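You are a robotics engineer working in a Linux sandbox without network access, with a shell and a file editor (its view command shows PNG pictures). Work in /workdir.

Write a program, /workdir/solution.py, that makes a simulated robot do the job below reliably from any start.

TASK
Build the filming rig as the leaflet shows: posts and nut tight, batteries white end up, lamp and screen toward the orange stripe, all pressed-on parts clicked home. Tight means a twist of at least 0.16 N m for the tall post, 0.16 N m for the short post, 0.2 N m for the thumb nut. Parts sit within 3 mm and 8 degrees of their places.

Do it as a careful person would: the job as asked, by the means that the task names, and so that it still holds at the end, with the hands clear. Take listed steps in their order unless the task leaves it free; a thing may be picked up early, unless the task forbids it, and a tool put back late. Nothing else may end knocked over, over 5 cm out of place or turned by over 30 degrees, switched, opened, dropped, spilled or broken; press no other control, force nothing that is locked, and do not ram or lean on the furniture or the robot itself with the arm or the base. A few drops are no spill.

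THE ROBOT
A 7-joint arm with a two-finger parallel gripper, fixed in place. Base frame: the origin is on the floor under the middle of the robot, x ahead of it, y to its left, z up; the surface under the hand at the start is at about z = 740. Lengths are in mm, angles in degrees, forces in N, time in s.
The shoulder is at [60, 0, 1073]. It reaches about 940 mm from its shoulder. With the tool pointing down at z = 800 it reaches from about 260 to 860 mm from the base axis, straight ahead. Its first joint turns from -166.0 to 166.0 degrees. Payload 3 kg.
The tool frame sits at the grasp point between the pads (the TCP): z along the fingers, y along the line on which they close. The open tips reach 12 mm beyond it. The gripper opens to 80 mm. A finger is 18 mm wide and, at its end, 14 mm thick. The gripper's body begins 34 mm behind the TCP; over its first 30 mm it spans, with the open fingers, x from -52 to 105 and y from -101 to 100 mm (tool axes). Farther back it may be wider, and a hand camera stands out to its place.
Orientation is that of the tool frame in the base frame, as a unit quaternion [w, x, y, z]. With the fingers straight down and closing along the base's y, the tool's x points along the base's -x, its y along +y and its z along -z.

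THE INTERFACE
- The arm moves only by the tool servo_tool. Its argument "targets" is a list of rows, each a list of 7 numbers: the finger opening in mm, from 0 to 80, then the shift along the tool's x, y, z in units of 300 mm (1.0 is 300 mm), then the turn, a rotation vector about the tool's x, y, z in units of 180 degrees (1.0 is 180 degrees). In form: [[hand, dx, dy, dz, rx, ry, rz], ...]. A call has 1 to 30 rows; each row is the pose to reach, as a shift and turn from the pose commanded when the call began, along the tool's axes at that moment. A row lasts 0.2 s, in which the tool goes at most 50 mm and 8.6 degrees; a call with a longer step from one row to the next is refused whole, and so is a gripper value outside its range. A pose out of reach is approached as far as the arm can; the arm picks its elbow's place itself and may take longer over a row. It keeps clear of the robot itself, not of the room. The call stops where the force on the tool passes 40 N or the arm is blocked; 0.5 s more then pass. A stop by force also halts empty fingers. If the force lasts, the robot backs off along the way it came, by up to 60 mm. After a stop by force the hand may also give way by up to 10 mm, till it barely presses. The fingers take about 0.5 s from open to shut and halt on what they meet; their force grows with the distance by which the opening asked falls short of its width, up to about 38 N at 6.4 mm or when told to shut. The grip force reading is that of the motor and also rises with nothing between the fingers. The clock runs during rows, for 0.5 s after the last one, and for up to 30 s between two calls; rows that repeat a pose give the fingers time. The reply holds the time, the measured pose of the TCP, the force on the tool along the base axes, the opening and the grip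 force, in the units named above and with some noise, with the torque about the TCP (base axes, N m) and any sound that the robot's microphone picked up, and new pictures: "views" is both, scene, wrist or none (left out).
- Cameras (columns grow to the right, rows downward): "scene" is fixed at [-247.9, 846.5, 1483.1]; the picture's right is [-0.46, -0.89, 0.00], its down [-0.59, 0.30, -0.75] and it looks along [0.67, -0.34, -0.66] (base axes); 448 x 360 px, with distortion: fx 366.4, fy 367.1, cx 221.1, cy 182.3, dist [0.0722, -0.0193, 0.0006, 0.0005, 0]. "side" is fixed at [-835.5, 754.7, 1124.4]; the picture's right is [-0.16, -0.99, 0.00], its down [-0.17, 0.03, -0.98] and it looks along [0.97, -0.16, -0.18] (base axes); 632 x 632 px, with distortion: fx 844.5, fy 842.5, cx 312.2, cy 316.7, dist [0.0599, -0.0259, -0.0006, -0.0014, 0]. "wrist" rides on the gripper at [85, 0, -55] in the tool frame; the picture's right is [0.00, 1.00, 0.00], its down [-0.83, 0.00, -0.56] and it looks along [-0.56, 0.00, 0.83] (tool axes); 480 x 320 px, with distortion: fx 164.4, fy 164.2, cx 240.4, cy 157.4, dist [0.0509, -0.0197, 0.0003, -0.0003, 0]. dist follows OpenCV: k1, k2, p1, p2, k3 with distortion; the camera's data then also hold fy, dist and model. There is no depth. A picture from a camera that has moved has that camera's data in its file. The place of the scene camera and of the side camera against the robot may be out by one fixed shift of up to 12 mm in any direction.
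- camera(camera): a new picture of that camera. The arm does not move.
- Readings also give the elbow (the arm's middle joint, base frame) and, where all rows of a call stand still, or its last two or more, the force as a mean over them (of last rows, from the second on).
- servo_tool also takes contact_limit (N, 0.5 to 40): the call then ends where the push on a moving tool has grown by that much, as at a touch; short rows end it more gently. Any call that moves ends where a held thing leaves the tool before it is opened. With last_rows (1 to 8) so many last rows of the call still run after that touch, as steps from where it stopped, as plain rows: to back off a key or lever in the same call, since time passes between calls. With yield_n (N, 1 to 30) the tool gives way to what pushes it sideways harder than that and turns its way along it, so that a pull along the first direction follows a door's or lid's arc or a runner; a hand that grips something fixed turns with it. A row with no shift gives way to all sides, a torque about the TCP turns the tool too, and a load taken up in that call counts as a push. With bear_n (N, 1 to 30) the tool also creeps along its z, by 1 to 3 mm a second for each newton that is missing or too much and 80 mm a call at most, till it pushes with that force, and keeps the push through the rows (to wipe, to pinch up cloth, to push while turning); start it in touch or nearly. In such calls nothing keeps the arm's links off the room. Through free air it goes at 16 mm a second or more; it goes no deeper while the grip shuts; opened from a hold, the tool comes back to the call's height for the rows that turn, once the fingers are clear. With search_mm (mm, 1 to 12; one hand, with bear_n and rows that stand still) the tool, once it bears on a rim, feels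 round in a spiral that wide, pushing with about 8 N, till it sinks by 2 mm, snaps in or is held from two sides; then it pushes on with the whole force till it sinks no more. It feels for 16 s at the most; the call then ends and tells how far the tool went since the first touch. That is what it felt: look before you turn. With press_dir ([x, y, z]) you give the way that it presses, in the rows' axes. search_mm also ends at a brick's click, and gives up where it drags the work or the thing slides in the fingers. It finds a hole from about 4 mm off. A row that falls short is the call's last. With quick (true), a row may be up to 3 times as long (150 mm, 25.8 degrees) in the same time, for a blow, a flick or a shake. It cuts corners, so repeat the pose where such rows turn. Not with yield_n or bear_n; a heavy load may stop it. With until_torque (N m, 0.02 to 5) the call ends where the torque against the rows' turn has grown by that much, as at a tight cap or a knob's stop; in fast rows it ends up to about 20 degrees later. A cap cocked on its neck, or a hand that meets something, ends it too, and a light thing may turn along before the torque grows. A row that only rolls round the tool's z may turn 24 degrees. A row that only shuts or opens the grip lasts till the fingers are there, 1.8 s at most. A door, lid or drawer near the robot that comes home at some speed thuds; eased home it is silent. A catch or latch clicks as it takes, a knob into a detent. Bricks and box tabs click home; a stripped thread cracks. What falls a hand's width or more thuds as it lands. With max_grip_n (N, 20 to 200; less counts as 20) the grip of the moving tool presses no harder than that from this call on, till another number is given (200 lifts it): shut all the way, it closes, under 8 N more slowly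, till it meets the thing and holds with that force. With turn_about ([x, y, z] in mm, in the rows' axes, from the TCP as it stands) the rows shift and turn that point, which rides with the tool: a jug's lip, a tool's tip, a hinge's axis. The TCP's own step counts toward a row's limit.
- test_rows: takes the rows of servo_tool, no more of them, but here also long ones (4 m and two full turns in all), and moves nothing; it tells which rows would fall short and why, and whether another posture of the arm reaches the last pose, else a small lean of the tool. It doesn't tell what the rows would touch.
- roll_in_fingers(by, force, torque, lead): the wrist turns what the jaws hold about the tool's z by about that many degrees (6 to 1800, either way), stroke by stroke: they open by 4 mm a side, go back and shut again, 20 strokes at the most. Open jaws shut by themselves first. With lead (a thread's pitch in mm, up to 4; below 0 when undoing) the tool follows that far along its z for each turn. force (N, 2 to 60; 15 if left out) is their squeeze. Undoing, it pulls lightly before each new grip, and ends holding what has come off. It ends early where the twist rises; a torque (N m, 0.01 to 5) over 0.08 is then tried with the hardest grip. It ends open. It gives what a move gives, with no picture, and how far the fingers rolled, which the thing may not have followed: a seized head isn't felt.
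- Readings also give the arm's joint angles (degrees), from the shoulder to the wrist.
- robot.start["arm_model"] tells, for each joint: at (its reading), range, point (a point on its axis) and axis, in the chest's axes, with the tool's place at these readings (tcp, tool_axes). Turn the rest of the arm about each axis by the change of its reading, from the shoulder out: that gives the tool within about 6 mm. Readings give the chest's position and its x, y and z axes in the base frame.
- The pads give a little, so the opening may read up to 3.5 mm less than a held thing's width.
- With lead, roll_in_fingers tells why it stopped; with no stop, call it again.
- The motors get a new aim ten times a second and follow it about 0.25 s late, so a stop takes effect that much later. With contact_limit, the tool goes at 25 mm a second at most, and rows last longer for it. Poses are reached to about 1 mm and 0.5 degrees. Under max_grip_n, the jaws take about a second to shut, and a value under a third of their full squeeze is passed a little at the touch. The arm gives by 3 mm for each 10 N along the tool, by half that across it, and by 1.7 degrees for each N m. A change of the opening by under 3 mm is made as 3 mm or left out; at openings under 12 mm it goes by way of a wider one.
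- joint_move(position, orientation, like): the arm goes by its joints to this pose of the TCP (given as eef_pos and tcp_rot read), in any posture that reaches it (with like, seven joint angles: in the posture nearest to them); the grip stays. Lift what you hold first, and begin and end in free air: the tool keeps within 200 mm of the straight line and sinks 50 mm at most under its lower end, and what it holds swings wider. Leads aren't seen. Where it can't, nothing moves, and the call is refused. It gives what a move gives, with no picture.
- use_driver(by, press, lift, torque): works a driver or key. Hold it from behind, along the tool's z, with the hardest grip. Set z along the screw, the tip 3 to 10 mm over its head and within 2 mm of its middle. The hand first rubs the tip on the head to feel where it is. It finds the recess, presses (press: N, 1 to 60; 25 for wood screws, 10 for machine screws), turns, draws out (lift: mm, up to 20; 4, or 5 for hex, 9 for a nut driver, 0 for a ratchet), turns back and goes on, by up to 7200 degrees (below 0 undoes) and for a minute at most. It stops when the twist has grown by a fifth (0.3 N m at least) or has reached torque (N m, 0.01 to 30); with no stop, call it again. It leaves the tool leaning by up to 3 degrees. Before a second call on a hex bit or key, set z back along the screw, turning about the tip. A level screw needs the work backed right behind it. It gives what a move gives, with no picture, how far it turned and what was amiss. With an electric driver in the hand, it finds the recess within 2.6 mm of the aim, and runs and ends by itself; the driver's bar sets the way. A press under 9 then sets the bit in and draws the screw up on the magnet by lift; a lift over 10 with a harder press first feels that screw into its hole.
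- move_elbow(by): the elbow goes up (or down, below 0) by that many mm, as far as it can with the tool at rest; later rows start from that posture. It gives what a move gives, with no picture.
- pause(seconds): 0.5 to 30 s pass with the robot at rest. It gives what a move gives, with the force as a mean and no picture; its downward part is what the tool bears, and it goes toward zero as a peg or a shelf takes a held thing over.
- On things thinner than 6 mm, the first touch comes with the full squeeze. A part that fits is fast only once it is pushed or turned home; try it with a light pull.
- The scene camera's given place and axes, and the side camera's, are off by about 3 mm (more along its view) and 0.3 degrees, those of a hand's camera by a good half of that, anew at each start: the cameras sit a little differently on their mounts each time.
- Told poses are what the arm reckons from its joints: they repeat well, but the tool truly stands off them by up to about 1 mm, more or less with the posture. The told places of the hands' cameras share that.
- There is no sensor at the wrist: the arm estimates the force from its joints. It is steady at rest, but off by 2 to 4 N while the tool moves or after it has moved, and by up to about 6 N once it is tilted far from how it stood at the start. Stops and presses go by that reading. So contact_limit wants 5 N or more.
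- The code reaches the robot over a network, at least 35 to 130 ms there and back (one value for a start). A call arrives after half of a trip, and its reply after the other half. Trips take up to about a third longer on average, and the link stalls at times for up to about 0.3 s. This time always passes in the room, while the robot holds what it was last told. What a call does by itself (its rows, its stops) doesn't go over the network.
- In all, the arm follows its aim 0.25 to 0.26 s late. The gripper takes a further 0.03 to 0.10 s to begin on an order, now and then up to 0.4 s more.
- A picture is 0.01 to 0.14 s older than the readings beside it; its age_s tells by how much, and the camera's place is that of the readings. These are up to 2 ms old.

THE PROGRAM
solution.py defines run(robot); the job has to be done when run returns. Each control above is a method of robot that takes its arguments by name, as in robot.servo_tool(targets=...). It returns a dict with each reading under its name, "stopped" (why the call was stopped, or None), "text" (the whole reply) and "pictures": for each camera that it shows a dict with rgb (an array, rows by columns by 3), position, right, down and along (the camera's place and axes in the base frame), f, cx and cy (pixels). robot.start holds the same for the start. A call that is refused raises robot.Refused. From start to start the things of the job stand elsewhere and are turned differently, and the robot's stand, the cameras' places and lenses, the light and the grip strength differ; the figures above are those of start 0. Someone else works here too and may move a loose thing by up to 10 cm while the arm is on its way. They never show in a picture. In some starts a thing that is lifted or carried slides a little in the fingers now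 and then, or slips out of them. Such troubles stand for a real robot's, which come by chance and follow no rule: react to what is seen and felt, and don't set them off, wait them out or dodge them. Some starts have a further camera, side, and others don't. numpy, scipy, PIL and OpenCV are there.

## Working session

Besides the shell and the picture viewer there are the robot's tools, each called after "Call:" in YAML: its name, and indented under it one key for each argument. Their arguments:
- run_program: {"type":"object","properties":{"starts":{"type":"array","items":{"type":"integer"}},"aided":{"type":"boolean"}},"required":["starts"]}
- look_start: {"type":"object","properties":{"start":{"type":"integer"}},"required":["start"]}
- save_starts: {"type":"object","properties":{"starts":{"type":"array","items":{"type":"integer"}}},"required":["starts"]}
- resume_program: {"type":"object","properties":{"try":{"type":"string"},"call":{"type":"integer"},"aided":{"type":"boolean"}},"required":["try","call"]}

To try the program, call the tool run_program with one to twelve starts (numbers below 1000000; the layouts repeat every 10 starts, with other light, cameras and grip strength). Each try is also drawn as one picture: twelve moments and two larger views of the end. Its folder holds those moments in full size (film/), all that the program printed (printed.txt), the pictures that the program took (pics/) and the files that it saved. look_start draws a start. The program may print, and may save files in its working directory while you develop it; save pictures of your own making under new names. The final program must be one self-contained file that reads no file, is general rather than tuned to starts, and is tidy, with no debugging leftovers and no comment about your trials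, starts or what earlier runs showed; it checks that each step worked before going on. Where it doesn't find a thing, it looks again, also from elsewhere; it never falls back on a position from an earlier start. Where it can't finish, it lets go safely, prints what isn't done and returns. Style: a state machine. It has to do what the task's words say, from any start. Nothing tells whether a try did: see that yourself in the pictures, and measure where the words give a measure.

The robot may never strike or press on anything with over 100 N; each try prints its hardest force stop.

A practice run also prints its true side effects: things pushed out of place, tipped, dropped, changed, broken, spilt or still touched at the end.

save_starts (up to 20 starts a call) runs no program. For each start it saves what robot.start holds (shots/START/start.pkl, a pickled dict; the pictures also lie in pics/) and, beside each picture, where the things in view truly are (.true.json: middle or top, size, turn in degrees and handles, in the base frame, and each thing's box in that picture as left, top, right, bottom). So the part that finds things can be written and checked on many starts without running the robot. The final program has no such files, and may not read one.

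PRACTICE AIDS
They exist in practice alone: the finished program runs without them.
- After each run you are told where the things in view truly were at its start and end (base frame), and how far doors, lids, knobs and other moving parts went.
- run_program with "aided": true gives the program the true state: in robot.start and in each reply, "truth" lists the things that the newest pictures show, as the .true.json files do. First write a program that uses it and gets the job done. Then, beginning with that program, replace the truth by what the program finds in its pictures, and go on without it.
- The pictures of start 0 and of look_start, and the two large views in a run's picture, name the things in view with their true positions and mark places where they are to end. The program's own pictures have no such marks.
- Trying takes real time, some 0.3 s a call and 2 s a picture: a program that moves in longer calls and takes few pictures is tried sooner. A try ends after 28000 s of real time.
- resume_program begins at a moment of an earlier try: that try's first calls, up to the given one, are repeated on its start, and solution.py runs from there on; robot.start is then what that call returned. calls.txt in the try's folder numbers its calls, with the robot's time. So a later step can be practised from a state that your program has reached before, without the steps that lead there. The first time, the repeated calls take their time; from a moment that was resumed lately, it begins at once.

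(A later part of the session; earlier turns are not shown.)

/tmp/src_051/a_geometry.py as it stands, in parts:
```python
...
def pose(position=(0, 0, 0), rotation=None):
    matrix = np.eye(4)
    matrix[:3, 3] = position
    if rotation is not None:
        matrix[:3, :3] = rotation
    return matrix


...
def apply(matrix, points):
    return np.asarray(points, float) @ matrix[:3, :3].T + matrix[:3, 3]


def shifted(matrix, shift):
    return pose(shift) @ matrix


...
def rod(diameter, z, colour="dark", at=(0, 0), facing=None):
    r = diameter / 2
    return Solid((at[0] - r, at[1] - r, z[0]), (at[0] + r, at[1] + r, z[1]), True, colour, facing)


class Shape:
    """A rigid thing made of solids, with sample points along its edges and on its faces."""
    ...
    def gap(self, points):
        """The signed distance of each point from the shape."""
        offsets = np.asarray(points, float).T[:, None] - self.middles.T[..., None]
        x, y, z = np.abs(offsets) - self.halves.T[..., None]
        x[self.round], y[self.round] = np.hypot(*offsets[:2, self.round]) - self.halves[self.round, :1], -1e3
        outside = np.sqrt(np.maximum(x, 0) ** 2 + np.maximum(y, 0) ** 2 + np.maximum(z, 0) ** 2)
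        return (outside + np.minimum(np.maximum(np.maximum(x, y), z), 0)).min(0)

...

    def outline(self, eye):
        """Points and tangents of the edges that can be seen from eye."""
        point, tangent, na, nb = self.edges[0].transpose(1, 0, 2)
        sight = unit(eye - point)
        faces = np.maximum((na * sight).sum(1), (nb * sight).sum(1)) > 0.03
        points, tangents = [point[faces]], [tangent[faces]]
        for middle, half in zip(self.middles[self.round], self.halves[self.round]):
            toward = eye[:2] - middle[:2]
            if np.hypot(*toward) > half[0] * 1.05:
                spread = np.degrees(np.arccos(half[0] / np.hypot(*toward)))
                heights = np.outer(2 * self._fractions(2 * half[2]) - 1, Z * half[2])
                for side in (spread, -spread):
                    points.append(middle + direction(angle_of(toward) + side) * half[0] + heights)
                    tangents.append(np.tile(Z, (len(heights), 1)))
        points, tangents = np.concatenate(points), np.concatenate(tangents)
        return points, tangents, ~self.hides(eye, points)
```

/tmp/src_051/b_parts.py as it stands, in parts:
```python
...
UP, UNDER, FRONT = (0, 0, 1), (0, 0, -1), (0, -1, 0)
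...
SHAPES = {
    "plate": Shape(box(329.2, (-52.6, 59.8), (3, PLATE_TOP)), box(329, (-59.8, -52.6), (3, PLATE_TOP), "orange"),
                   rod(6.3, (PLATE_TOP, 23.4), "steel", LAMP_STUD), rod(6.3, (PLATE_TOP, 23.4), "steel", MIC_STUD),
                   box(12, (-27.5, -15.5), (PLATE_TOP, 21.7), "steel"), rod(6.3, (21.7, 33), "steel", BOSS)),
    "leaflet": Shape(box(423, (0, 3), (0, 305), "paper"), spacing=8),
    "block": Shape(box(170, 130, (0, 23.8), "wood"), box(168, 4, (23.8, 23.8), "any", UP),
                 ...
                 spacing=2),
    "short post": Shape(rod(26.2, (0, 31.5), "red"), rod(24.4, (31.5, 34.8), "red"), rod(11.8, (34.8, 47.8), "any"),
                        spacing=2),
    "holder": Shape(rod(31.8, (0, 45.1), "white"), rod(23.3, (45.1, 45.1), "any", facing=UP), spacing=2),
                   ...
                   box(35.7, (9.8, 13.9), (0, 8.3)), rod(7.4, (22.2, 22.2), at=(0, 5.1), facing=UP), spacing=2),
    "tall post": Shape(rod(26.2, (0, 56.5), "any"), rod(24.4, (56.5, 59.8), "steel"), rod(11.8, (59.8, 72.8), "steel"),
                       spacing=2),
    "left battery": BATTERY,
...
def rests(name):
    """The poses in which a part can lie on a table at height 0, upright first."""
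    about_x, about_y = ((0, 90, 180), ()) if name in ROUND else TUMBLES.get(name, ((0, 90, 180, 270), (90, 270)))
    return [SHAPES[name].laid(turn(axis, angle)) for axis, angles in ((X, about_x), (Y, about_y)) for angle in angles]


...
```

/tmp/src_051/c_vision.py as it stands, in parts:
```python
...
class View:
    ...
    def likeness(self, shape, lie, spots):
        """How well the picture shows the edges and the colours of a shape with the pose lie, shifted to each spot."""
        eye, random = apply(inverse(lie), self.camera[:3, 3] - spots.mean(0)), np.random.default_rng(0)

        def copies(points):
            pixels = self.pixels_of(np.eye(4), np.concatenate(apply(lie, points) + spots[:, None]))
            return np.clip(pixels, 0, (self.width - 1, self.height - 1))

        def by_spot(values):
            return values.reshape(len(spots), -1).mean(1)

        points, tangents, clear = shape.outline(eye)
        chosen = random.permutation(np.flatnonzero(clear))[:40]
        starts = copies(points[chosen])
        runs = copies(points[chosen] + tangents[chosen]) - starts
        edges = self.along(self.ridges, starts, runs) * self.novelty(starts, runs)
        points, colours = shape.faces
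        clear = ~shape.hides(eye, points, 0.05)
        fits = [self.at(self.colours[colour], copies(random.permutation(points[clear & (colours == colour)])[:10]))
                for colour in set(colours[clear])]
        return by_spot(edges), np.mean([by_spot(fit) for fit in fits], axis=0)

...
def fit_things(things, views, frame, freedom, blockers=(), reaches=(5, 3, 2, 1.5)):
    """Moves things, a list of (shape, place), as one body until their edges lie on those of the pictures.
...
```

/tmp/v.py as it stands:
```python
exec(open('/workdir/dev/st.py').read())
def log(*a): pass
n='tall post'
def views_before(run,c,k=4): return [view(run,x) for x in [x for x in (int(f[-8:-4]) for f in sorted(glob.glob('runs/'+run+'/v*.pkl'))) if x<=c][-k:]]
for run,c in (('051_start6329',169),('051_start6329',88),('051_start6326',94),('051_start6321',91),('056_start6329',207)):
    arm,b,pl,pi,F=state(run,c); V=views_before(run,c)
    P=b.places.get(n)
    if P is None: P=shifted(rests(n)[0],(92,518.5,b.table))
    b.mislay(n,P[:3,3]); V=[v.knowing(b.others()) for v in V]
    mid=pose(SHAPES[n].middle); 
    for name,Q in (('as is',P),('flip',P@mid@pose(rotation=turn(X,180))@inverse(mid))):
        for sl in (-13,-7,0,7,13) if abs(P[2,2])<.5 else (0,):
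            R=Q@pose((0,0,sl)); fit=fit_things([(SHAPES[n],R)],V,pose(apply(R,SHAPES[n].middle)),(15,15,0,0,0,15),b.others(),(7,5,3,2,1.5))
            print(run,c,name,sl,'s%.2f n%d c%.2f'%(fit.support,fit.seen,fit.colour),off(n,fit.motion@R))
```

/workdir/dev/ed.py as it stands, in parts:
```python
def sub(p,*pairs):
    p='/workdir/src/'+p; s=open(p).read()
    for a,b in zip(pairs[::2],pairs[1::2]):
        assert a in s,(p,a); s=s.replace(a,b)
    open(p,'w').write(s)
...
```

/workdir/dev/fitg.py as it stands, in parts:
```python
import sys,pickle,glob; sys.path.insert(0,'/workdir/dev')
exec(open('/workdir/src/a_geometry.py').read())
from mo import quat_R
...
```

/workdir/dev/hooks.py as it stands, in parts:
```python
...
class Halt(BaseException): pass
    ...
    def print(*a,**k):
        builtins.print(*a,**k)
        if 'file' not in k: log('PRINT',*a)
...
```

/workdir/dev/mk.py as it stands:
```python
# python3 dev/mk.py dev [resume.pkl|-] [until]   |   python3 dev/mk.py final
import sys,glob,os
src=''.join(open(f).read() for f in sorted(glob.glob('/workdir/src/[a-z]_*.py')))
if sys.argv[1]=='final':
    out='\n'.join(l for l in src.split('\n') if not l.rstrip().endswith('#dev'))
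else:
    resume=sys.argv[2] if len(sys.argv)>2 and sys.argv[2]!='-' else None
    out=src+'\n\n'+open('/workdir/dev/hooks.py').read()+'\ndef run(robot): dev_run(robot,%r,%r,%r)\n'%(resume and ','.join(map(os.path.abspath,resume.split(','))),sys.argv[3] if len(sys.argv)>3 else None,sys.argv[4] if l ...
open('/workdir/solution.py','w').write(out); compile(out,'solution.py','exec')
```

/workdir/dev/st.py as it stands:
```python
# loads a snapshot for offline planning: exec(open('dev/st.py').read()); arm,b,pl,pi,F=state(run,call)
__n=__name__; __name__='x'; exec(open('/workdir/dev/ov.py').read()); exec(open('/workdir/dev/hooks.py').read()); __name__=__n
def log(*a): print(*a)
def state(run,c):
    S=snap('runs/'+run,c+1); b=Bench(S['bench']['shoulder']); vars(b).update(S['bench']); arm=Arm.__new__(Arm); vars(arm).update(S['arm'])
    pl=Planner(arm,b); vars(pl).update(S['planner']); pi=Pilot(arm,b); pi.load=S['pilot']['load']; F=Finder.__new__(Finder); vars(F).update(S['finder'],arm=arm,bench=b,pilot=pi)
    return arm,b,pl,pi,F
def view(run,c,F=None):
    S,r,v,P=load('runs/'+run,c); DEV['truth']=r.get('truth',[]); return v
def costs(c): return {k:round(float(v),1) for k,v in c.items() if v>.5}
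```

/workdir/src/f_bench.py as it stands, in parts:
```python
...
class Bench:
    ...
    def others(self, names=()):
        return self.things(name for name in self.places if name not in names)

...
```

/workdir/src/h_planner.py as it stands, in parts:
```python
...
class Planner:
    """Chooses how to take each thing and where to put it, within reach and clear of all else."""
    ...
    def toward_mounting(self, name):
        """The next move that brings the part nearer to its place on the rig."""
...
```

```bash
cd /workdir; export OMP_NUM_THREADS=1 OPENBLAS_NUM_THREADS=1; cp -r src /tmp/src_056; cat > /tmp/e.py <<'E'
exec(open('/workdir/dev/ed.py').read())
sub('a_geometry.py','''    def outline(self, eye):''','''    def coloured(self, place):
        """The face points that show their own colours at this place, with these; upright steel mirrors the table."""
        points, colours = self.faces
        own = colours != "steel"
        own[~own] = self.gap(points[~own] + place[2, :3]) > 0.5
        return points[own], colours[own]

    def outline(self, eye):''')
sub('c_vision.py','''        points, colours = shape.faces
        clear =''','''        points, colours = shape.coloured(lie)
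        clear =''','''        points, colours = shape.faces
        pixels, visible''','''        points, colours = shape.coloured(place)
        pixels, visible''')
sub('b_parts.py','''rod(11.8, (59.8, 72.8), "steel"),
                       spacing=2),''','''rod(11.8, (59.8, 72.8), "steel"),
                       rod(24, (0, 0), "steel", facing=UNDER), rod(8, (0, 0), "any", facing=UNDER), spacing=2),''')
E
python3 /tmp/e.py; python3 /tmp/v.py | grep -E " 0 s|7 s"; python3 - <<'E'
exec(open('/workdir/dev/data.py').read())
s=SHAPES['tall post']
for r in rests('tall post'): p,c=s.coloured(r); print(Counter(c), p[c=='steel'][:,2].round())
E
```

```text
051_start6329 169 as is -7 s0.31 n634 c1.00 ERR(-0.4 -0.1 0.4 t91/90)
051_start6329 169 as is 0 s0.36 n637 c0.99 ERR(-2.9 0.8 0.4 t91/90)
051_start6329 169 as is 7 s0.46 n633 c0.35 ERR(-14.9 3.6 0.4 t91/90)
051_start6329 169 flip -7 s0.34 n631 c0.93 ERR(-9.8 2.4 0.4 t91/90)
051_start6329 169 flip 0 s0.52 n627 c0.95 ERR(-0.7 0.0 0.4 t91/90)
051_start6329 169 flip 7 s0.52 n627 c0.96 ERR(-0.6 0.0 0.4 t91/90)
051_start6329 88 as is -7 s0.38 n505 c1.00 ERR(1.6 1.9 -1.6 t86/90)
051_start6329 88 as is 0 s0.43 n519 c0.99 ERR(-2.4 3.0 -1.6 t86/90)
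051_start6329 88 as is 7 s0.40 n537 c0.71 ERR(-7.6 4.1 -1.6 t86/90)
051_start6329 88 flip -7 s0.49 n532 c0.91 ERR(-1.1 2.5 -1.6 t86/90)
051_start6329 88 flip 0 s0.50 n528 c0.90 ERR(-0.7 2.6 -1.6 t86/90)
051_start6329 88 flip 7 s0.46 n520 c0.74 ERR(1.6 2.0 -1.6 t86/90)
051_start6326 94 as is -7 s0.45 n571 c0.93 ERR(-0.0 1.4 -3.7 t77/78)
051_start6326 94 as is 0 s0.55 n575 c0.92 ERR(0.1 0.9 -2.2 t77/78)
051_start6326 94 as is 7 s0.40 n637 c0.80 ERR(1.6 0.3 -0.8 t77/78)
051_start6326 94 flip -7 s0.27 n630 c1.00 ERR(4.6 -0.5 -0.8 t77/102)
051_start6326 94 flip 0 s0.30 n616 c1.00 ERR(0.4 0.8 -2.2 t77/102)
051_start6326 94 flip 7 s0.35 n601 c0.62 ERR(-9.1 3.5 -3.7 t77/102)
051_start6321 91 as is -7 s0.45 n586 c0.89 ERR(-3.9 0.0 -2.2 t78/78)
051_start6321 91 as is 0 s0.65 n584 c0.91 ERR(0.3 -0.9 -0.7 t78/78)
051_start6321 91 as is 7 s0.46 n646 c0.76 ERR(2.6 -1.3 0.8 t78/78)
051_start6321 91 flip -7 s0.28 n646 c1.00 ERR(6.8 -2.1 0.8 t78/102)
051_start6321 91 flip 0 s0.34 n634 c1.00 ERR(-0.4 -0.6 -0.7 t78/102)
051_start6321 91 flip 7 s0.41 n627 c0.78 ERR(-5.8 0.5 -2.2 t78/102)
056_start6329 207 as is 0 s0.19 n685 c0.54 ERR(-1.2 0.6 0.7 t180/0)
056_start6329 207 flip 0 s0.44 n661 c0.88 ERR(-0.8 0.9 0.7 t180/180)
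Counter({np.str_('any'): 228, np.str_('steel'): 48}) [60. 60. 60. 60. 60. 60. 60. 60. 60. 60. 60. 60. 60. 60. 60. 60. 60. 60.
 60. 60. 60. 60. 60. 60. 60. 60. 60. 60. 60. 60. 60. 60. 60. 73. 73. 73.
 73. 73. 73. 73. 73. 73. 73. 73. 73. 73. 73. 73.]
Counter({np.str_('any'): 228, np.str_('steel'): 30}) [59. 59. 58. 57. 59. 59. 57. 59. 61. 67. 64. 65. 69. 62. 68. 64. 67. 62.
 64. 67. 70. 70. 69. 68. 63. 71. 62. 63. 67. 62.]
Counter({np.str_('any'): 228, np.str_('steel'): 96}) [0. 0. 0. 0. 0. 0. 0. 0. 0. 0. 0. 0. 0. 0. 0. 0. 0. 0. 0. 0. 0. 0. 0. 0.
 0. 0. 0. 0. 0. 0. 0. 0. 0. 0. 0. 0. 0. 0. 0. 0. 0. 0. 0. 0. 0. 0. 0. 0.
 0. 0. 0. 0. 0. 0. 0. 0. 0. 0. 0. 0. 0. 0. 0. 0. 0. 0. 0. 0. 0. 0. 0. 0.
 0. 0. 0. 0. 0. 0. 0. 0. 0. 0. 0. 0. 0. 0. 0. 0. 0. 0. 0. 0. 0. 0. 0. 0.]
```

```bash
cd /workdir; export OMP_NUM_THREADS=1 OPENBLAS_NUM_THREADS=1; cat > /tmp/v2.py <<'E'
exec(open('/workdir/dev/st.py').read())
def log(*a): pass
n='tall post'
def views_before(run,c,k=4): return [view(run,x) for x in [x for x in (int(f[-8:-4]) for f in sorted(glob.glob('runs/'+run+'/v*.pkl'))) if x<=c][-k:]]
run,c='056_start6329',207
arm,b,pl,pi,F=state(run,c); V=views_before(run,c); P=shifted(rests(n)[2],(91.3,519,b.table))
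base=SHAPES[n].solids[:3]
for D in (0,24,25,26.2):
  for d in (0,6.5,7.5,8.5,9.5):
    S=Shape(*base,*([rod(D,(0,0),'steel',facing=UNDER)] if D else []),*([rod(d,(0,0),'any',facing=UNDER)] if d else []),spacing=2)
    fit=fit_things([(S,P)],V,pose(apply(P,S.middle)),(15,15,0,0,0,0),b.others(),(7,5,3,2,1.5)); print(D,d,'s%.2f n%d c%.2f'%(fit.support,fit.seen,fit.colour),end=' | ')
  print()
E
python3 /tmp/v2.py; grep -h "lie short.*t1[5-8][0-9]" runs/*/log.txt | sed -E 's/\) ([0-9]\.[0-9]{2} )+=>/) =>/' | head
```

```text
0 0 s0.53 n437 c0.00 | 0 6.5 s0.48 n489 c0.00 | 0 7.5 s0.50 n497 c0.00 | 0 8.5 s0.55 n505 c0.00 | 0 9.5 s0.57 n513 c0.00 | 
24 0 s0.43 n597 c0.88 | 24 6.5 s0.40 n649 c0.88 | 24 7.5 s0.42 n657 c0.88 | 24 8.5 s0.45 n665 c0.88 | 24 9.5 s0.47 n673 c0.88 | 
25 0 s0.48 n597 c0.88 | 25 6.5 s0.44 n649 c0.88 | 25 7.5 s0.46 n657 c0.88 | 25 8.5 s0.50 n665 c0.88 | 25 9.5 s0.52 n673 c0.88 | 
26.2 0 s0.58 n597 c0.89 | 26.2 6.5 s0.54 n649 c0.89 | 26.2 7.5 s0.56 n657 c0.89 | 26.2 8.5 s0.60 n665 c0.89 | 26.2 9.5 s0.60 n673 c0.89 | 
```

```bash
cd /workdir; export OMP_NUM_THREADS=1 OPENBLAS_NUM_THREADS=1; cat > /tmp/e.py <<'E'
exec(open('/workdir/dev/ed.py').read())
sub('b_parts.py','rod(24, (0, 0), "steel", facing=UNDER), rod(8, (0, 0), "any", facing=UNDER)','rod(26.2, (0, 0), "steel", facing=UNDER), rod(9, (0, 0), "any", facing=UNDER)',
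'''rod(11.8, (34.8, 47.8), "any"),
                        spacing=2),''','''rod(11.8, (34.8, 47.8), "any"),
                        rod(9, (0, 0), "any", facing=UNDER), spacing=2),''')
E
python3 /tmp/e.py;  time python3 dev/lies.py 038_start5[058] 043_start9[12457] 045_start11[0246] 045_start9 051 "name=tall post" 2>&1 | cut -c1-1200
```

```text
SEEK time 19.7
 true : tal47 tal50 tal51 tal51 tal52 tal53 tal54 tal54 tal55 tal55 tal57 tal58 tal58 tal58 tal59 tal59 tal59 tal60 tal63
 false: tal14 tal13
 wrong: 
EXAMINE time 6.3
 true : tal33 tal35 tal37 tal37 tal38 tal39 tal39 tal39 tal39 tal39 tal39 tal40 tal40 tal41 tal41 tal41 tal42 tal42 tal43 tal43 tal44 tal44 tal44 tal44 tal44 tal45 tal46 tal47 tal48 tal48 tal48 tal48 tal48 tal49 tal50 tal51 tal51 tal52 tal53 tal53 tal59 tal66 tal66 tal69
 false: tal15 tal15 tal14 tal14 tal10 tal10 tal10
 wrong: 
real	6m58.059s
user	13m13.363s
sys	0m1.984s
```

```bash
cd /workdir; export OMP_NUM_THREADS=1 OPENBLAS_NUM_THREADS=1; (python3 dev/det.py $(cd runs; ls -d 050_start531[0-6]) > /tmp/d1.txt &  python3 dev/det.py $(cd runs; ls -d 051_start632[0-9]) > /tmp/d2.txt; wait); cat /tmp/d1.txt /tmp/d2.txt; for d in runs/050_start531[0-6] runs/051_start632[0-9]; do grep -m1 "search tall" $d/log.txt | cut -d: -f1 | cut -d' ' -f5 | tr '\n' ' '; done; echo;  for d in runs/050_start531[0-6] runs/051_start632[0-9]; do grep -m1 "search plate" $d/log.txt | cut -d: -f1 | cut -d' ' -f4 | tr '\n' ' '; done
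```

```text
10 pla 60 lea 78 blo 45 lam 61 cra 59 nut 46 sho 49 hol 81 cov 86 win 45 cla 58 tal 67 47s
11 pla 56 lea 57 blo 49 lam 55 cra 63 nut 52 sho 40 hol 71 cov 85 win 44 cla 68 tal 64 42s
12 pla 53 lea 73 blo 50 lam 64 cra 60 nut 53 sho 52 hol 66 cov 75 win 43 cla 57 tal 38 42s
13 pla 56 lea 58 blo 46 lam 50 cra 67 nut 53 sho 48 hol 84 cov 90 win 39 cla 50 tal 65 45s
14 pla 62 lea 80 blo 50 lam 60 cra 57 nut 46 sho 45 hol 79 cov 81 win 39 cla 60 tal 54 41s
15 pla 58 lea 65 blo 47 lam 58 cra 71 nut 52 sho 50 hol 81 cov 83 win 40 cla 56 tal 60 36s
16 pla 60 lea 65 blo 45 lam 53 cra 60 nut 61 sho 47 hol 73 cov 80 win 39 cla 57 tal 63 32s
20 pla 57 lea 75 blo 46 lam 58 cra 58 nut 50 sho 50 hol 79 cov 85 win 44 cla 57 tal 62 57s
21 pla 45 lea 68 blo 41 lam 59 cra 62 nut 55 sho 37 hol 64 cov 89 win 43 cla 65 tal 65 43s
22 pla 51 lea 65 blo 47 lam 63 cra 62 nut 51 sho 49 hol 74 cov 75 win 44 cla 54 tal 38 40s
23 pla 58 lea 62 blo 46 lam 48 cra 60 nut 52 sho 48 hol 84 cov 87 win 43 cla 52 tal 64 42s
24 pla 40 lea 51 blo 49 lam 54 cra 62 nut 48 sho 45 hol 85 cov 81 win 40 cla 55 tal 52 39s
25 pla 53 lea 60 blo 49 lam 55 cra 73 nut 51 sho 48 hol 85 cov 87 win 43 cla 58 tal 62 34s
26 pla 53 lea 65 blo 40 lam 48 cra 57 nut 60 sho 43 hol 71 cov 78 win 34 cla 51 tal 56 31s
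29 pla 60 lea 61 blo 47 lam 48 cra 68 nut 53 sho 53 hol 65 cov 93 win 46 cla 53 tal 59 23s
0.65 0.59 0.35 0.63 0.52 0.58 0.61 0.60 0.63 0.35 0.64 0.50 0.60 0.55 0.58 
0.60 0.57 0.54 0.57 0.62 0.57 0.61 0.57 0.45 0.51 0.58 0.40 0.53 0.52 0.60 
```

```bash
cd /workdir; rm -rf /tmp/src_057; cp -r src /tmp/src_057; python3 dev/mk.py dev - "left battery" "tall post,short post,cradle,nut,lamp,holder"; tail -1 solution.py; df -h /workdir | tail -1; du -sh runs
```

```text
def run(robot): dev_run(robot,None,'left battery','tall post,short post,cradle,nut,lamp,holder')
/dev/vda        252G   14G   69G  17% /
12G	runs
```

Call:
run_program:
  starts: [7000,7001,7002,7003,7004,7005,7007,7008]
  aided: true

```text
start 7000: the program ran to its end; ended at 1581 s after 571 calls; force stops 0; side effects: none; picture: runs/057_start7000/film.png
truly, at the start (base frame, mm): rig plate middle [494.0, 590.0, 757.0], turned -41.0 degrees; phone cradle middle [188.0, 840.0, 788.0], turned -18.0 degrees; smartphone middle [778.0, 441.0, 781.0], turned -46.0 degrees; microphone middle [746.0, 340.0, 795.0], turned -46.0 degrees; lamp filter middle [744.0, 407.0, 790.0], turned -46.0 degrees; battery middle [670.0, 419.0, 770.0], turned -46.0 degrees; battery middle [704.0, 383.0, 770.0], turned -46.0 degrees; tall post middle [308.0, 758.0, 776.0], turned 128.0 degrees; short post middle [467.0, 385.0, 764.0], turned 115.0 degrees; thumb nut middle [343.0, 506.0, 749.0], turned 169.0 degrees; video lamp middle [348.0, 834.0, 777.0], turned -63.0 degrees; battery cover middle [249.0, 557.0, 749.0], turned -57.0 degrees; top clamp middle [423.0, 461.0, 751.0], turned -35.0 degrees; microphone holder middle [566.0, 308.0, 762.0], turned -35.0 degrees; windscreen middle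 [698.0, 268.0, 762.0], turned -76.0 degrees
truly, at the end (base frame, mm): rig plate middle [494.0, 589.0, 757.0], turned -41.0 degrees; phone cradle middle [492.0, 588.0, 799.0], turned -41.0 degrees; smartphone middle [778.0, 441.0, 781.0], turned -46.0 degrees; microphone middle [746.0, 340.0, 795.0], turned -46.0 degrees; lamp filter middle [744.0, 407.0, 790.0], turned -46.0 degrees; battery middle [670.0, 419.0, 770.0], turned -46.0 degrees; battery middle [704.0, 383.0, 770.0], turned -46.0 degrees; tall post middle [398.0, 686.0, 788.0], turned -10.0 degrees; short post middle [602.0, 508.0, 775.0], turned 121.0 degrees; thumb nut middle [479.0, 573.0, 772.0], turned -20.0 degrees; video lamp middle [396.0, 683.0, 849.0], turned -41.0 degrees; battery cover middle [249.0, 557.0, 749.0], turned -57.0 degrees; top clamp middle [423.0, 461.0, 751.0], turned -35.0 degrees; microphone holder middle [602.0, 508.0, 809.0], turned -13.0 degrees; windscreen middle [698.0, 268.0, 762.0], turned -76.0 degrees; parts block middle [744.0, 407.0, 752.0], turned -46.0 degrees
tall post, carry: dropped on purpose
short post, carry: dropped on purpose
cradle, carry: dropped on purpose
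nut, carry: dropped on purpose
lamp, carry: dropped on purpose
holder, carry: dropped on purpose
halted

start 7001: the program ran to its end; ended at 1961 s after 681 calls; force stops 0; side effects: none; picture: runs/057_start7001/film.png
truly, at the start (base frame, mm): rig plate middle [515.0, 620.0, 757.0], turned -61.0 degrees; phone cradle middle [151.0, 801.0, 788.0], turned -86.0 degrees; smartphone middle [813.0, 439.0, 781.0], turned -51.0 degrees; microphone middle [772.0, 342.0, 795.0], turned -51.0 degrees; lamp filter middle [775.0, 409.0, 790.0], turned -51.0 degrees; battery middle [703.0, 427.0, 770.0], turned -51.0 degrees; battery middle [734.0, 388.0, 770.0], turned -51.0 degrees; tall post middle [252.0, 750.0, 776.0], turned 121.0 degrees; short post middle [422.0, 368.0, 764.0], turned 156.0 degrees; thumb nut middle [331.0, 487.0, 749.0], turned 156.0 degrees; video lamp middle [378.0, 834.0, 777.0], turned -52.0 degrees; battery cover middle [201.0, 653.0, 749.0], turned -44.0 degrees; top clamp middle [431.0, 498.0, 751.0], turned -63.0 degrees; microphone holder middle [605.0, 401.0, 762.0], turned -29.0 degrees; windscreen middle [710.0, 293.0, 762.0], turned -10.0 degrees
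truly, at the end (base frame, mm): rig plate middle [504.0, 586.0, 757.0], turned -51.0 degrees; phone cradle middle [502.0, 584.0, 799.0], turned -50.0 degrees; smartphone middle [813.0, 439.0, 781.0], turned -51.0 degrees; microphone middle [772.0, 342.0, 795.0], turned -51.0 degrees; lamp filter middle [775.0, 409.0, 790.0], turned -51.0 degrees; battery middle [703.0, 427.0, 770.0], turned -51.0 degrees; battery middle [734.0, 388.0, 770.0], turned -51.0 degrees; tall post middle [426.0, 696.0, 788.0], turned 73.0 degrees; short post middle [597.0, 488.0, 775.0], turned 147.0 degrees; thumb nut middle [487.0, 572.0, 772.0], turned 4.0 degrees; video lamp middle [423.0, 694.0, 849.0], turned -51.0 degrees; battery cover middle [201.0, 653.0, 749.0], turned -44.0 degrees; top clamp middle [417.0, 468.0, 751.0], turned -45.0 degrees; microphone holder middle [598.0, 488.0, 809.0], turned -20.0 degrees; windscreen middle [710.0, 293.0, 762.0], turned -10.0 degrees; parts block middle [775.0, 409.0, 752.0], turned -51.0 degrees
tall post, carry: dropped on purpose
short post, carry: dropped on purpose
cradle, carry: dropped on purpose
nut, carry: dropped on purpose
lamp, carry: dropped on purpose
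holder, carry: dropped on purpose
halted

start 7002: the program ran to its end; ended at 1858 s after 640 calls; force stops 0; side effects: none; picture: runs/057_start7002/film.png
truly, at the start (base frame, mm): rig plate middle [473.0, 589.0, 757.0], turned -43.0 degrees; phone cradle middle [172.0, 745.0, 788.0], turned -71.0 degrees; smartphone middle [743.0, 474.0, 781.0], turned -42.0 degrees; microphone middle [717.0, 372.0, 795.0], turned -42.0 degrees; lamp filter middle [710.0, 438.0, 790.0], turned -42.0 degrees; battery middle [636.0, 446.0, 770.0], turned -42.0 degrees; battery middle [673.0, 412.0, 770.0], turned -42.0 degrees; tall post middle [452.0, 772.0, 776.0], turned 120.0 degrees; short post middle [563.0, 322.0, 764.0], turned 105.0 degrees; thumb nut middle [323.0, 544.0, 749.0], turned 131.0 degrees; video lamp middle [353.0, 820.0, 777.0], turned -59.0 degrees; battery cover middle [278.0, 792.0, 749.0], turned -25.0 degrees; top clamp middle [412.0, 458.0, 751.0], turned -47.0 degrees; microphone holder middle [632.0, 339.0, 762.0], turned -32.0 degrees; windscreen middle [668.0, 204.0, 762.0], turned -49.0 degrees
truly, at the end (base frame, mm): rig plate middle [472.0, 589.0, 757.0], turned -43.0 degrees; phone cradle middle [471.0, 588.0, 799.0], turned -43.0 degrees; smartphone middle [743.0, 474.0, 781.0], turned -42.0 degrees; microphone middle [717.0, 372.0, 795.0], turned -42.0 degrees; lamp filter middle [710.0, 438.0, 790.0], turned -42.0 degrees; battery middle [636.0, 446.0, 770.0], turned -42.0 degrees; battery middle [673.0, 412.0, 770.0], turned -42.0 degrees; tall post middle [380.0, 689.0, 788.0], turned -153.0 degrees; short post middle [578.0, 505.0, 775.0], turned 149.0 degrees; thumb nut middle [457.0, 573.0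, 772.0], turned -84.0 degrees; video lamp middle [377.0, 686.0, 849.0], turned -43.0 degrees; battery cover middle [125.0, 738.0, 749.0], turned -16.0 degrees; top clamp middle [412.0, 458.0, 751.0], turned -47.0 degrees; microphone holder middle [578.0, 505.0, 809.0], turned -17.0 degrees; windscreen middle [668.0, 204.0, 762.0], turned -49.0 degrees; parts block middle [710.0, 438.0, 752.0], turned -42.0 degrees
tall post, carry: dropped on purpose
short post, carry: dropped on purpose
cradle, carry: dropped on purpose
cradle, carry: the arm was stopped on its way: out of reach
nut, carry: dropped on purpose
lamp, carry: dropped on purpose
holder, carry: dropped on purpose
halted

start 7003: the program ran to its end; ended at 2074 s after 708 calls; force stops 0; side effects: none; picture: runs/057_start7003/film.png
truly, at the start (base frame, mm): rig plate middle [511.0, 604.0, 757.0], turned -39.0 degrees; phone cradle middle [233.0, 826.0, 788.0], turned -95.0 degrees; smartphone middle [817.0, 451.0, 781.0], turned -53.0 degrees; microphone middle [773.0, 355.0, 795.0], turned -53.0 degrees; lamp filter middle [779.0, 422.0, 790.0], turned -53.0 degrees; battery middle [706.0, 443.0, 770.0], turned -53.0 degrees; battery middle [737.0, 403.0, 770.0], turned -53.0 degrees; tall post middle [291.0, 740.0, 776.0], turned 133.0 degrees; short post middle [510.0, 305.0, 764.0], turned 115.0 degrees; thumb nut middle [322.0, 546.0, 749.0], turned 145.0 degrees; video lamp middle [381.0, 827.0, 777.0], turned -19.0 degrees; battery cover middle [327.0, 615.0, 749.0], turned -52.0 degrees; top clamp middle [387.0, 520.0, 751.0], turned -34.0 degrees; microphone holder middle [540.0, 404.0, 762.0], turned -70.0 degrees; windscreen middle [613.0, 359.0, 762.0],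 turned -83.0 degrees
truly, at the end (base frame, mm): rig plate middle [510.0, 602.0, 757.0], turned -39.0 degrees; phone cradle middle [508.0, 600.0, 799.0], turned -39.0 degrees; smartphone middle [817.0, 451.0, 781.0], turned -53.0 degrees; microphone middle [773.0, 355.0, 795.0], turned -53.0 degrees; lamp filter middle [779.0, 422.0, 790.0], turned -53.0 degrees; battery middle [706.0, 443.0, 770.0], turned -53.0 degrees; battery middle [737.0, 403.0, 770.0], turned -53.0 degrees; tall post middle [411.0, 695.0, 788.0], turned 53.0 degrees; short post middle [622.0, 526.0, 775.0], turned -52.0 degrees; thumb nut middle [496.0, 585.0, 772.0], turned -37.0 degrees; video lamp middle [409.0, 692.0, 849.0], turned -41.0 degrees; battery cover middle [327.0, 610.0, 749.0], turned -48.0 degrees; top clamp middle [387.0, 520.0, 751.0], turned -34.0 degrees; microphone holder middle [622.0, 526.0, 809.0], turned -78.0 degrees; windscreen middle [648.0, 416.0, 762.0], turned -81.0 degrees; parts block middle [779.0, 422.0, 752.0], turned -53.0 degrees
tall post, carry: dropped on purpose
short post, carry: dropped on purpose
short post, carry: the short post left the fingers
short post, carry: the arm was stopped on its way: stopped in row 4: the held thing left the tool; the commanded pose is now the measured one
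cradle, carry: dropped on purpose
nut, carry: dropped on purpose
lamp, carry: dropped on purpose
holder, carry: dropped on purpose
halted

start 7004: the program ran to its end; ended at 1735 s after 620 calls; force stops 0; side effects: none; picture: runs/057_start7004/film.png
truly, at the start (base frame, mm): rig plate middle [530.0, 577.0, 757.0], turned -40.0 degrees; phone cradle middle [183.0, 769.0, 788.0], turned -78.0 degrees; smartphone middle [788.0, 418.0, 781.0], turned -56.0 degrees; microphone middle [739.0, 324.0, 795.0], turned -56.0 degrees; lamp filter middle [748.0, 391.0, 790.0], turned -56.0 degrees; battery middle [677.0, 415.0, 770.0], turned -56.0 degrees; battery middle [705.0, 374.0, 770.0], turned -56.0 degrees; tall post middle [426.0, 786.0, 776.0], turned 131.0 degrees; short post middle [477.0, 420.0, 764.0], turned 170.0 degrees; thumb nut middle [332.0, 511.0, 749.0], turned 136.0 degrees; video lamp middle [353.0, 835.0, 777.0], turned -21.0 degrees; battery cover middle [353.0, 725.0, 749.0], turned -39.0 degrees; top clamp middle [431.0, 455.0, 751.0], turned -77.0 degrees; microphone holder middle [482.0, 351.0, 762.0], turned -61.0 degrees; windscreen middle [572.0, 229.0, 762.0], turned -36.0 degrees
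truly, at the end (base frame, mm): rig plate middle [528.0, 576.0, 757.0], turned -40.0 degrees; phone cradle middle [527.0, 575.0, 799.0], turned -40.0 degrees; smartphone middle [788.0, 418.0, 781.0], turned -56.0 degrees; microphone middle [739.0, 324.0, 795.0], turned -56.0 degrees; lamp filter middle [748.0, 391.0, 790.0], turned -56.0 degrees; battery middle [677.0, 415.0, 770.0], turned -56.0 degrees; battery middle [705.0, 374.0, 770.0], turned -56.0 degrees; tall post middle [431.0, 671.0, 788.0], turned -157.0 degrees; short post middle [638.0, 497.0, 775.0], turned 164.0 degrees; thumb nut middle [514.0, 560.0, 772.0], turned -31.0 degrees; video lamp middle [429.0, 668.0, 849.0], turned -40.0 degrees; battery cover middle [253.0, 632.0, 749.0], turned -34.0 degrees; top clamp middle [431.0, 455.0, 751.0], turned -77.0 degrees; microphone holder middle [638.0, 498.0, 809.0], turned -76.0 degrees; windscreen middle [572.0, 229.0, 762.0], turned -36.0 degrees; parts block middle [748.0, 391.0, 752.0], turned -56.0 degrees
tall post, carry: dropped on purpose
tall post, carry: dropped on purpose
short post, carry: dropped on purpose
nut, carry: dropped on purpose
lamp, carry: dropped on purpose
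holder, carry: dropped on purpose
halted

start 7005: the program ran to its end; ended at 2266 s after 816 calls; force stops 0; side effects: none; picture: runs/057_start7005/film.png
truly, at the start (base frame, mm): rig plate middle [508.0, 594.0, 757.0], turned -52.0 degrees; phone cradle middle [193.0, 822.0, 788.0], turned -55.0 degrees; smartphone middle [810.0, 438.0, 781.0], turned -38.0 degrees; microphone middle [792.0, 334.0, 795.0], turned -38.0 degrees; lamp filter middle [780.0, 400.0, 790.0], turned -38.0 degrees; battery middle [705.0, 401.0, 770.0], turned -38.0 degrees; battery middle [745.0, 371.0, 770.0], turned -38.0 degrees; tall post middle [315.0, 687.0, 776.0], turned 123.0 degrees; short post middle [552.0, 375.0, 764.0], turned 145.0 degrees; thumb nut middle [325.0, 550.0, 749.0], turned 155.0 degrees; video lamp middle [355.0, 826.0, 777.0], turned -34.0 degrees; battery cover middle [211.0, 642.0, 749.0], turned -45.0 degrees; top clamp middle [431.0, 485.0, 751.0], turned -46.0 degrees; microphone holder middle [453.0, 328.0, 762.0], turned -34.0 degrees; windscreen middle [641.0, 189.0, 762.0], turned -48.0 degrees
truly, at the end (base frame, mm): rig plate middle [519.0, 569.0, 757.0], turned -51.0 degrees; phone cradle middle [518.0, 567.0, 799.0], turned -51.0 degrees; smartphone middle [810.0, 438.0, 781.0], turned -38.0 degrees; microphone middle [792.0, 334.0, 795.0], turned -38.0 degrees; lamp filter middle [780.0, 400.0, 790.0], turned -38.0 degrees; battery middle [705.0, 401.0, 770.0], turned -38.0 degrees; battery middle [745.0, 371.0, 770.0], turned -38.0 degrees; tall post middle [442.0, 680.0, 788.0], turned -50.0 degrees; short post middle [613.0, 471.0, 775.0], turned 87.0 degrees; thumb nut middle [502.0, 555.0,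 772.0], turned -176.0 degrees; video lamp middle [439.0, 678.0, 849.0], turned -51.0 degrees; battery cover middle [211.0, 642.0, 749.0], turned -45.0 degrees; top clamp middle [431.0, 485.0, 751.0], turned -46.0 degrees; microphone holder middle [613.0, 471.0, 809.0], turned -43.0 degrees; windscreen middle [641.0, 189.0, 762.0], turned -48.0 degrees; parts block middle [780.0, 400.0, 752.0], turned -38.0 degrees
tall post, carry: dropped on purpose
short post, carry: dropped on purpose
cradle, carry: dropped on purpose
cradle, carry: dropped on purpose
nut, carry: dropped on purpose
holder, carry: dropped on purpose
halted

start 7007: the program ran to its end; ended at 1835 s after 639 calls; force stops 0; side effects: none; picture: runs/057_start7007/film.png
truly, at the start (base frame, mm): rig plate middle [660.0, 150.0, 757.0], turned -90.0 degrees; phone cradle middle [604.0, 525.0, 788.0], turned -86.0 degrees; smartphone middle [804.0, -194.0, 781.0], turned -59.0 degrees; microphone middle [751.0, -285.0, 795.0], turned -59.0 degrees; lamp filter middle [763.0, -219.0, 790.0], turned -59.0 degrees; battery middle [694.0, -191.0, 770.0], turned -59.0 degrees; battery middle [720.0, -233.0, 770.0], turned -59.0 degrees; tall post middle [602.0, 363.0, 776.0], turned 99.0 degrees; short post middle [386.0, 18.0, 764.0], turned 84.0 degrees; thumb nut middle [475.0, 265.0, 749.0], turned 78.0 degrees; video lamp middle [675.0, 383.0, 777.0], turned -106.0 degrees; battery cover middle [497.0, 347.0, 749.0], turned -123.0 degrees; top clamp middle [542.0, 236.0, 751.0], turned -107.0 degrees; microphone holder middle [536.0, -109.0, 762.0], turned -85.0 degrees; windscreen middle [410.0, -151.0, 762.0], turned -70.0 degrees; parts block middle [763.0, -219.0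, 752.0], turned -59.0 degrees
truly, at the end (base frame, mm): rig plate middle [659.0, 151.0, 757.0], turned -90.0 degrees; phone cradle middle [657.0, 151.0, 799.0], turned -90.0 degrees; smartphone middle [804.0, -194.0, 781.0], turned -59.0 degrees; microphone middle [751.0, -285.0, 795.0], turned -59.0 degrees; lamp filter middle [763.0, -219.0, 790.0], turned -59.0 degrees; battery middle [694.0, -191.0, 770.0], turned -59.0 degrees; battery middle [720.0, -233.0, 770.0], turned -59.0 degrees; tall post middle [669.0, 286.0, 788.0], turned 86.0 degrees; short post middle [670.0, 16.0, 775.0], turned 76.0 degrees; thumb nut middle [637.0, 151.0, 772.0], turned -108.0 degrees; video lamp middle [665.0, 286.0, 849.0], turned -90.0 degrees; battery cover middle [497.0, 347.0, 749.0], turned -123.0 degrees; top clamp middle [544.0, 235.0, 751.0], turned -109.0 degrees; microphone holder middle [670.0, 16.0, 809.0], turned -80.0 degrees; windscreen middle [410.0, -151.0, 762.0], turned -70.0 degrees; leaflet middle [859.0, 162.0, 873.0], turned -92.0 degrees
tall post, carry: dropped on purpose
short post, carry: dropped on purpose
cradle, carry: dropped on purpose
nut, carry: dropped on purpose
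lamp, carry: dropped on purpose
holder, carry: dropped on purpose
halted

start 7008: the program ran to its end; ended at 803 s after 341 calls; force stops 0; side effects: none; picture: runs/057_start7008/film.png
truly, at the start (base frame, mm): rig plate middle [507.0, 581.0, 757.0], turned -39.0 degrees; phone cradle middle [277.0, 845.0, 788.0], turned -39.0 degrees; smartphone middle [792.0, 447.0, 781.0], turned -43.0 degrees; microphone middle [765.0, 345.0, 795.0], turned -43.0 degrees; lamp filter middle [759.0, 412.0, 790.0], turned -43.0 degrees; battery middle [685.0, 420.0, 770.0], turned -43.0 degrees; battery middle [721.0, 386.0, 770.0], turned -43.0 degrees; tall post middle [340.0, 701.0, 776.0], turned 127.0 degrees; short post middle [472.0, 318.0, 764.0], turned 106.0 degrees; thumb nut middle [311.0, 541.0, 749.0], turned 99.0 degrees; video lamp middle [368.0, 794.0, 777.0], turned -49.0 degrees; battery cover middle [269.0, 594.0, 749.0], turned -56.0 degrees; top clamp middle [471.0, 445.0, 751.0], turned -64.0 degrees; microphone holder middle [592.0, 298.0, 762.0], turned -31.0 degrees; windscreen middle [652.0, 335.0, 762.0], turned -62.0 degrees
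truly, at the end (base frame, mm): rig plate middle [507.0, 581.0, 757.0], turned -39.0 degrees; phone cradle middle [-33.0, 736.0, 788.0], turned -19.0 degrees; smartphone middle [792.0, 447.0, 781.0], turned -43.0 degrees; microphone middle [765.0, 345.0, 795.0], turned -43.0 degrees; lamp filter middle [759.0, 412.0, 790.0], turned -43.0 degrees; battery middle [685.0, 420.0, 770.0], turned -43.0 degrees; battery middle [721.0, 386.0, 770.0], turned -43.0 degrees; tall post middle [70.0, 519.0, 776.0], turned -168.0 degrees; short post middle [472.0, 318.0, 764.0], turned 106.0 degrees; thumb nut middle [311.0, 541.0, 749.0], turned 99.0 degrees; video lamp middle [196.0, 727.0, 777.0], turned -55.0 degrees; battery cover middle [269.0, 594.0, 749.0], turned -56.0 degrees; top clamp middle [471.0, 445.0, 751.0], turned -64.0 degrees; microphone holder middle [592.0, 298.0, 762.0], turned -31.0 degrees; windscreen middle [652.0, 335.0, 762.0], turned -62.0 degrees
tall post, carry: dropped on purpose
tall post, carry: dropped on purpose
tall post, carry: dropped on purpose
tall post, grip: the fingers met something on their way to the tall post
tall post, plan: no way to go on was found
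tall post, plan: no way to go on was found
tall post, plan: no way to go on was found
Not done: tall post, short post, cradle, nut, lamp, holder, left battery, right battery, filter, cover, phone, microphone, windscreen, clamp
```

```bash
cd /workdir; grep -v "refit\|search\|held\|HEARD" runs/057_start7008/log.txt | sed -E 's/\) ([0-9]\.[0-9]{2} )+=>/) =>/' | cut -c1-160 | sed -n 3,62p;  grep -B6 -A8 "out of reach" runs/057_start7002/log.txt | sed -E 's/\) ([0-9]\.[0-9]{2} )+=>/) =>/' | cut -c1-160
```

```text
#46 mount [ 0.61 -0.09  1.48] table 740.76
#46 == PLAN tall post real 139s sim 82
#46 MOVE MOUNT tall post (0, 0, 47) lean 0 {}
#52 gripped 25.1 [-0.2  0.1 -0.1] [-1. -1.  1.]
#56 DROP tall post row 0 foot 43 w 0.0
#56 PRINT tall post, carry: dropped on purpose
#56 == RECOVER tall post real 150s sim 122
#59 == PLAN tall post real 150s sim 127
#68 lie tall post 2821 (373 688 r135) => 0.40 up(-0.02 1.00 0.08) at(383 734 757)  ERR(-0.2 0.3 1.8 t86/85)
#74 lie tall post 319 (382 734 r45) => 0.39 up(-0.02 1.00 0.04) at(382 736 755)  ERR(-0.9 1.5 0.3 t86/88)
#74 MOVE DRAG cradle (0, -22, 18) lean 30 {'table': 7, 'reach': 3, 'lean': 5, 'way': 17}
#82 gripped 43.5 [ 0.5  0.2 -0.3] [ 0. -1. -0.]
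#83 slid None [-0. -0.  1.] 43.5
#90 == PLAN tall post real 260s sim 212
#90 MOVE PARK cradle (0, 32.3, 72) lean 0 {}
#98 gripped 43.5 [0.  0.2 0.8] [ 0. -1.  0.]
#102 DROP cradle row 0 foot 20 w 0.0
#102 PRINT tall post, carry: dropped on purpose
#102 == RECOVER tall post real 275s sim 234
#105 == PLAN tall post real 276s sim 239
#113 lie cradle 2821 (189 702 r135) => 0.60 up(0.00 0.00 1.00) at(225 731 788)  ERR(-0.6 0.5 0.4 y-0.2)
#121 lie cradle 496 (225 731 r56) => 0.62 up(0.00 0.00 1.00) at(225 731 788)  ERR(-0.6 0.4 0.4 y-0.2)
#121 MOVE PARK cradle (0, 32.3, 72) lean 0 {'roll': 3}
#130 gripped 43.5 [-0.3  0.6 -0. ] [ 0. -1.  1.]
#139 == PLAN tall post real 364s sim 334
#139 MOVE PARK cradle (0, 32.3, 72) lean 0 {'roll': 3}
#147 gripped 43.5 [ 0.8 -0.1 -0.1] [ 1. -1.  1.]
#157 == PLAN tall post real 389s sim 365
#157 MOVE PARK cradle (0, 32.3, 72) lean 0 {'roll': 3}
#163 gripped 43.5 [-0.3  0.1  0.2] [ 0. -1.  2.]
#174 == PLAN tall post real 415s sim 395
#174 MOVE PARK cradle (0, 32.3, 72) lean 0 {'roll': 3}
#182 gripped 43.7 [ 0.1  0.1 -0.3] [-0. -3.  2.]
#193 == PLAN tall post real 446s sim 431
#193 MOVE TURN lamp (38, 0.2, 61) lean 38 {'grip': 5, 'reach': 5, 'lean': 12}
#201 gripped 47.3 [0.5 0.  0.2] [-2. -1.  1.]
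#205 DROP lamp row 4 foot 46 w 0.0
#205 PRINT tall post, carry: dropped on purpose
#205 == RECOVER tall post real 465s sim 460
#208 == PLAN tall post real 466s sim 464
#214 lie lamp 2821 (296 775 r135) => 0.51 up(0.00 -0.00 1.00) at(315 785 778)  ERR(-0.6 0.4 1.4 y-0.3)
#220 lie lamp 476 (315 785 r55) => 0.51 up(0.00 0.00 1.00) at(315 785 778)  ERR(-0.8 0.3 1.4 y-0.5)
#220 MOVE PARK lamp (0, 4.3, 56) lean 15 {'reach': 4, 'lean': 5}
#225 gripped 39.8 [-0.2  0.4  0.2] [ 0. -2.  1.]
#236 == PLAN tall post real 683s sim 564
#236 MOVE TURN tall post (0, 0, 15) lean 98 {'grip': 4, 'turns': 45, 'reach': 4, 'lean': 3}
#243 gripped 25.1 [ 0.5 -0.5 -0.4] [ 1. -1.  1.]
#261 lie tall post 319 (70 479 r45) => 0.51 up(0.00 1.00 -0.00) at(69 479 754)  ERR(-1.0 0.2 0.8 t90/90)
#261 == PLAN tall post real 732s sim 610
#261 MOVE TURN tall post (0, 0, 30) lean 60 {'grip': 3, 'strain': 2, 'lean': 15}
#271 PRINT tall post, grip: the fingers met something on their way to the tall post
#271 == RECOVER tall post real 745s sim 634
#286 lie tall post 319 (69 480 r45) => 0.47 up(0.00 1.00 -0.00) at(69 479 754)  ERR(-0.9 0.3 0.8 t90/90)
#286 == PLAN tall post real 780s sim 665
#286 MOVE TURN tall post (0, 0, 45) lean 67 {'grip': 4, 'strain': 3, 'lean': 15}
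#291 gripped 24.4 [-0.2  0.2  0.3] [-0. -0.  1.]
#308 lie tall post 319 (70 519 r45) => 0.44 up(0.00 -0.00 1.00) at(70 519 777)  ERR(-0.3 0.4 1.2)
#308 == PLAN tall post real 827s sim 714
#308 PRINT tall post, plan: no way to go on was found
#308 == RECOVER tall post real 832s sim 714
#225 refit nut s0.80 n368 c0.74 d(0.3 -0.4 -0.0|-0.0 -0.0 -0.0) ERR(-1.4 1.0 -0.3)
#225 lie cradle 2821 (367 650 r135) => 0.60 up(0.00 0.78 -0.62) at(232 686 746)  ERR(-1.6 0.2 0.5 y0.0 t128/128)
#233 lie cradle 496 (232 686 r56) => 0.53 up(0.00 0.78 -0.62) at(232 686 746)  ERR(-1.8 0.2 0.5 y-0.0 t128/128)
#233 MOVE TURN cradle (0, 32.3, 72) lean 75 {'grip': 6, 'tilt': 3, 'strain': 4, 'table': 4, 'lean': 20}
#236 refit cradle s0.55 n145 c0.97 d(0.0 -0.2 -0.0|0.0 -0.0 0.1) ERR(-1.8 -0.1 0.5 y0.0 t128/128)
#242 gripped 43.2 [ 0.3 -0.2 -0.6] [-0.  0.  3.]
#244 PRINT cradle, carry: the arm was stopped on its way: out of reach
#244 == RECOVER cradle real 774s sim 744
#247 held cradle s0.65 n124 c0.87 d(-0.5 0.1 0.6|0.1 -0.3 -0.1) s0 0.65 c0 0.87 w43.2 ERR(-2.4 -0.0 0.5 y0.1 t128/128) ERR(-2.2 -0.0 -0.5 y0.3 t128/128)
#256 refit plate s0.70 n1062 c0.88 d(-0.0 0.6 -0.0|0.0 -0.0 -0.1) ERR(-2.1 0.4 0.6 y0.1)
#264 lie cradle 496 (232 685 r56) => 0.54 up(0.00 0.78 -0.62) at(232 687 746)  ERR(-2.0 0.5 0.5 y-0.5 t128/128)
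#264 == PLAN cradle real 885s sim 782
#264 MOVE TURN cradle (0, 32.3, 45) lean 60 {'grip': 5, 'tilt': 3, 'strain': 4, 'table': 6, 'lean': 20}
#266 refit cradle s0.56 n147 c0.87 d(-0.2 -0.4 -0.0|0.0 -0.0 -0.0) ERR(-2.2 0.1 0.5 y-0.5 t128/128)
#270 gripped 43.2 [ 0.5 -0.   0.4] [ 0. -1.  2.]
```

```bash
cd /workdir; export OMP_NUM_THREADS=1 OPENBLAS_NUM_THREADS=1; cat > /tmp/v.py <<'E'
exec(open('/workdir/dev/st.py').read())
aside=Planner.aside
def a2(self,name,avoid=(),margin=0,depth=2):
    print('  '*(2-depth),'aside',name,[np.round(a[:2]).tolist() for a in avoid][::max(1,len(avoid)-1)],round(margin)); r=aside(self,name,avoid,margin,depth); print('  '*(2-depth),'->',r and (r.kind.name,r.name,r.goal[:2,3].round(),costs(r.costs))); return r
Planner.aside=a2
for c in (139,157,174):
    arm,b,pl,pi,F=state('057_start7008',c); print(c,'cradle',b.places['cradle'][:2,3].round(),'lamp',b.places['lamp'][:2,3].round()); t=time.time(); m=pl.toward_mounting('tall post'); print(time.time()-t)
E
python3 /tmp/v.py;  sed -n '/^#242 gripped/,/^#244/p' runs/057_start7002/log.txt | cut -c1-150; ls runs/057_start7002 | grep "^s024"
```

```text
139 cradle [160. 733.] lamp [368. 796.]
   aside lamp [[346.0, 740.0], [70.0, 504.0]] 91
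     aside tall post [[368.0, 796.0], [322.0, 724.0]] 111
     -> None
     aside tall post [[368.0, 796.0], [322.0, 724.0]] 111
     -> None
     aside cradle [[368.0, 796.0], [316.0, 729.0]] 111
     -> ('PARK', 'cradle', array([124., 697.]), {})
   -> ('PARK', 'cradle', array([124., 697.]), {})
11.898770570755005
157 cradle [ 95. 739.] lamp [368. 796.]
   aside lamp [[346.0, 740.0], [47.0, 556.0]] 91
     aside tall post [[368.0, 796.0], [322.0, 724.0]] 111
     -> None
     aside tall post [[368.0, 796.0], [322.0, 724.0]] 111
     -> None
     aside cradle [[368.0, 796.0], [252.0, 749.0]] 111
     -> ('PARK', 'cradle', array([ 63., 700.]), {})
   -> ('PARK', 'cradle', array([ 63., 700.]), {})
9.194434881210327
174 cradle [ 31. 740.] lamp [368. 796.]
   aside lamp [[346.0, 740.0], [47.0, 556.0]] 91
     aside tall post [[368.0, 796.0], [322.0, 724.0]] 111
     -> None
     aside tall post [[368.0, 796.0], [322.0, 724.0]] 111
     -> None
     aside cradle [[368.0, 796.0], [197.0, 759.0]] 111
     -> ('PARK', 'cradle', array([  2., 698.]), {})
   -> ('PARK', 'cradle', array([  2., 698.]), {})
12.206643104553223
#242 gripped 43.2 [ 0.3 -0.2 -0.6] [-0.  0.  3.]
#244 PRINT cradle, carry: the arm was stopped on its way: out of reach
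s0242_CARRY.pkl
s0244_PUT_BACK.pkl
s0244_RECOVER.pkl
```

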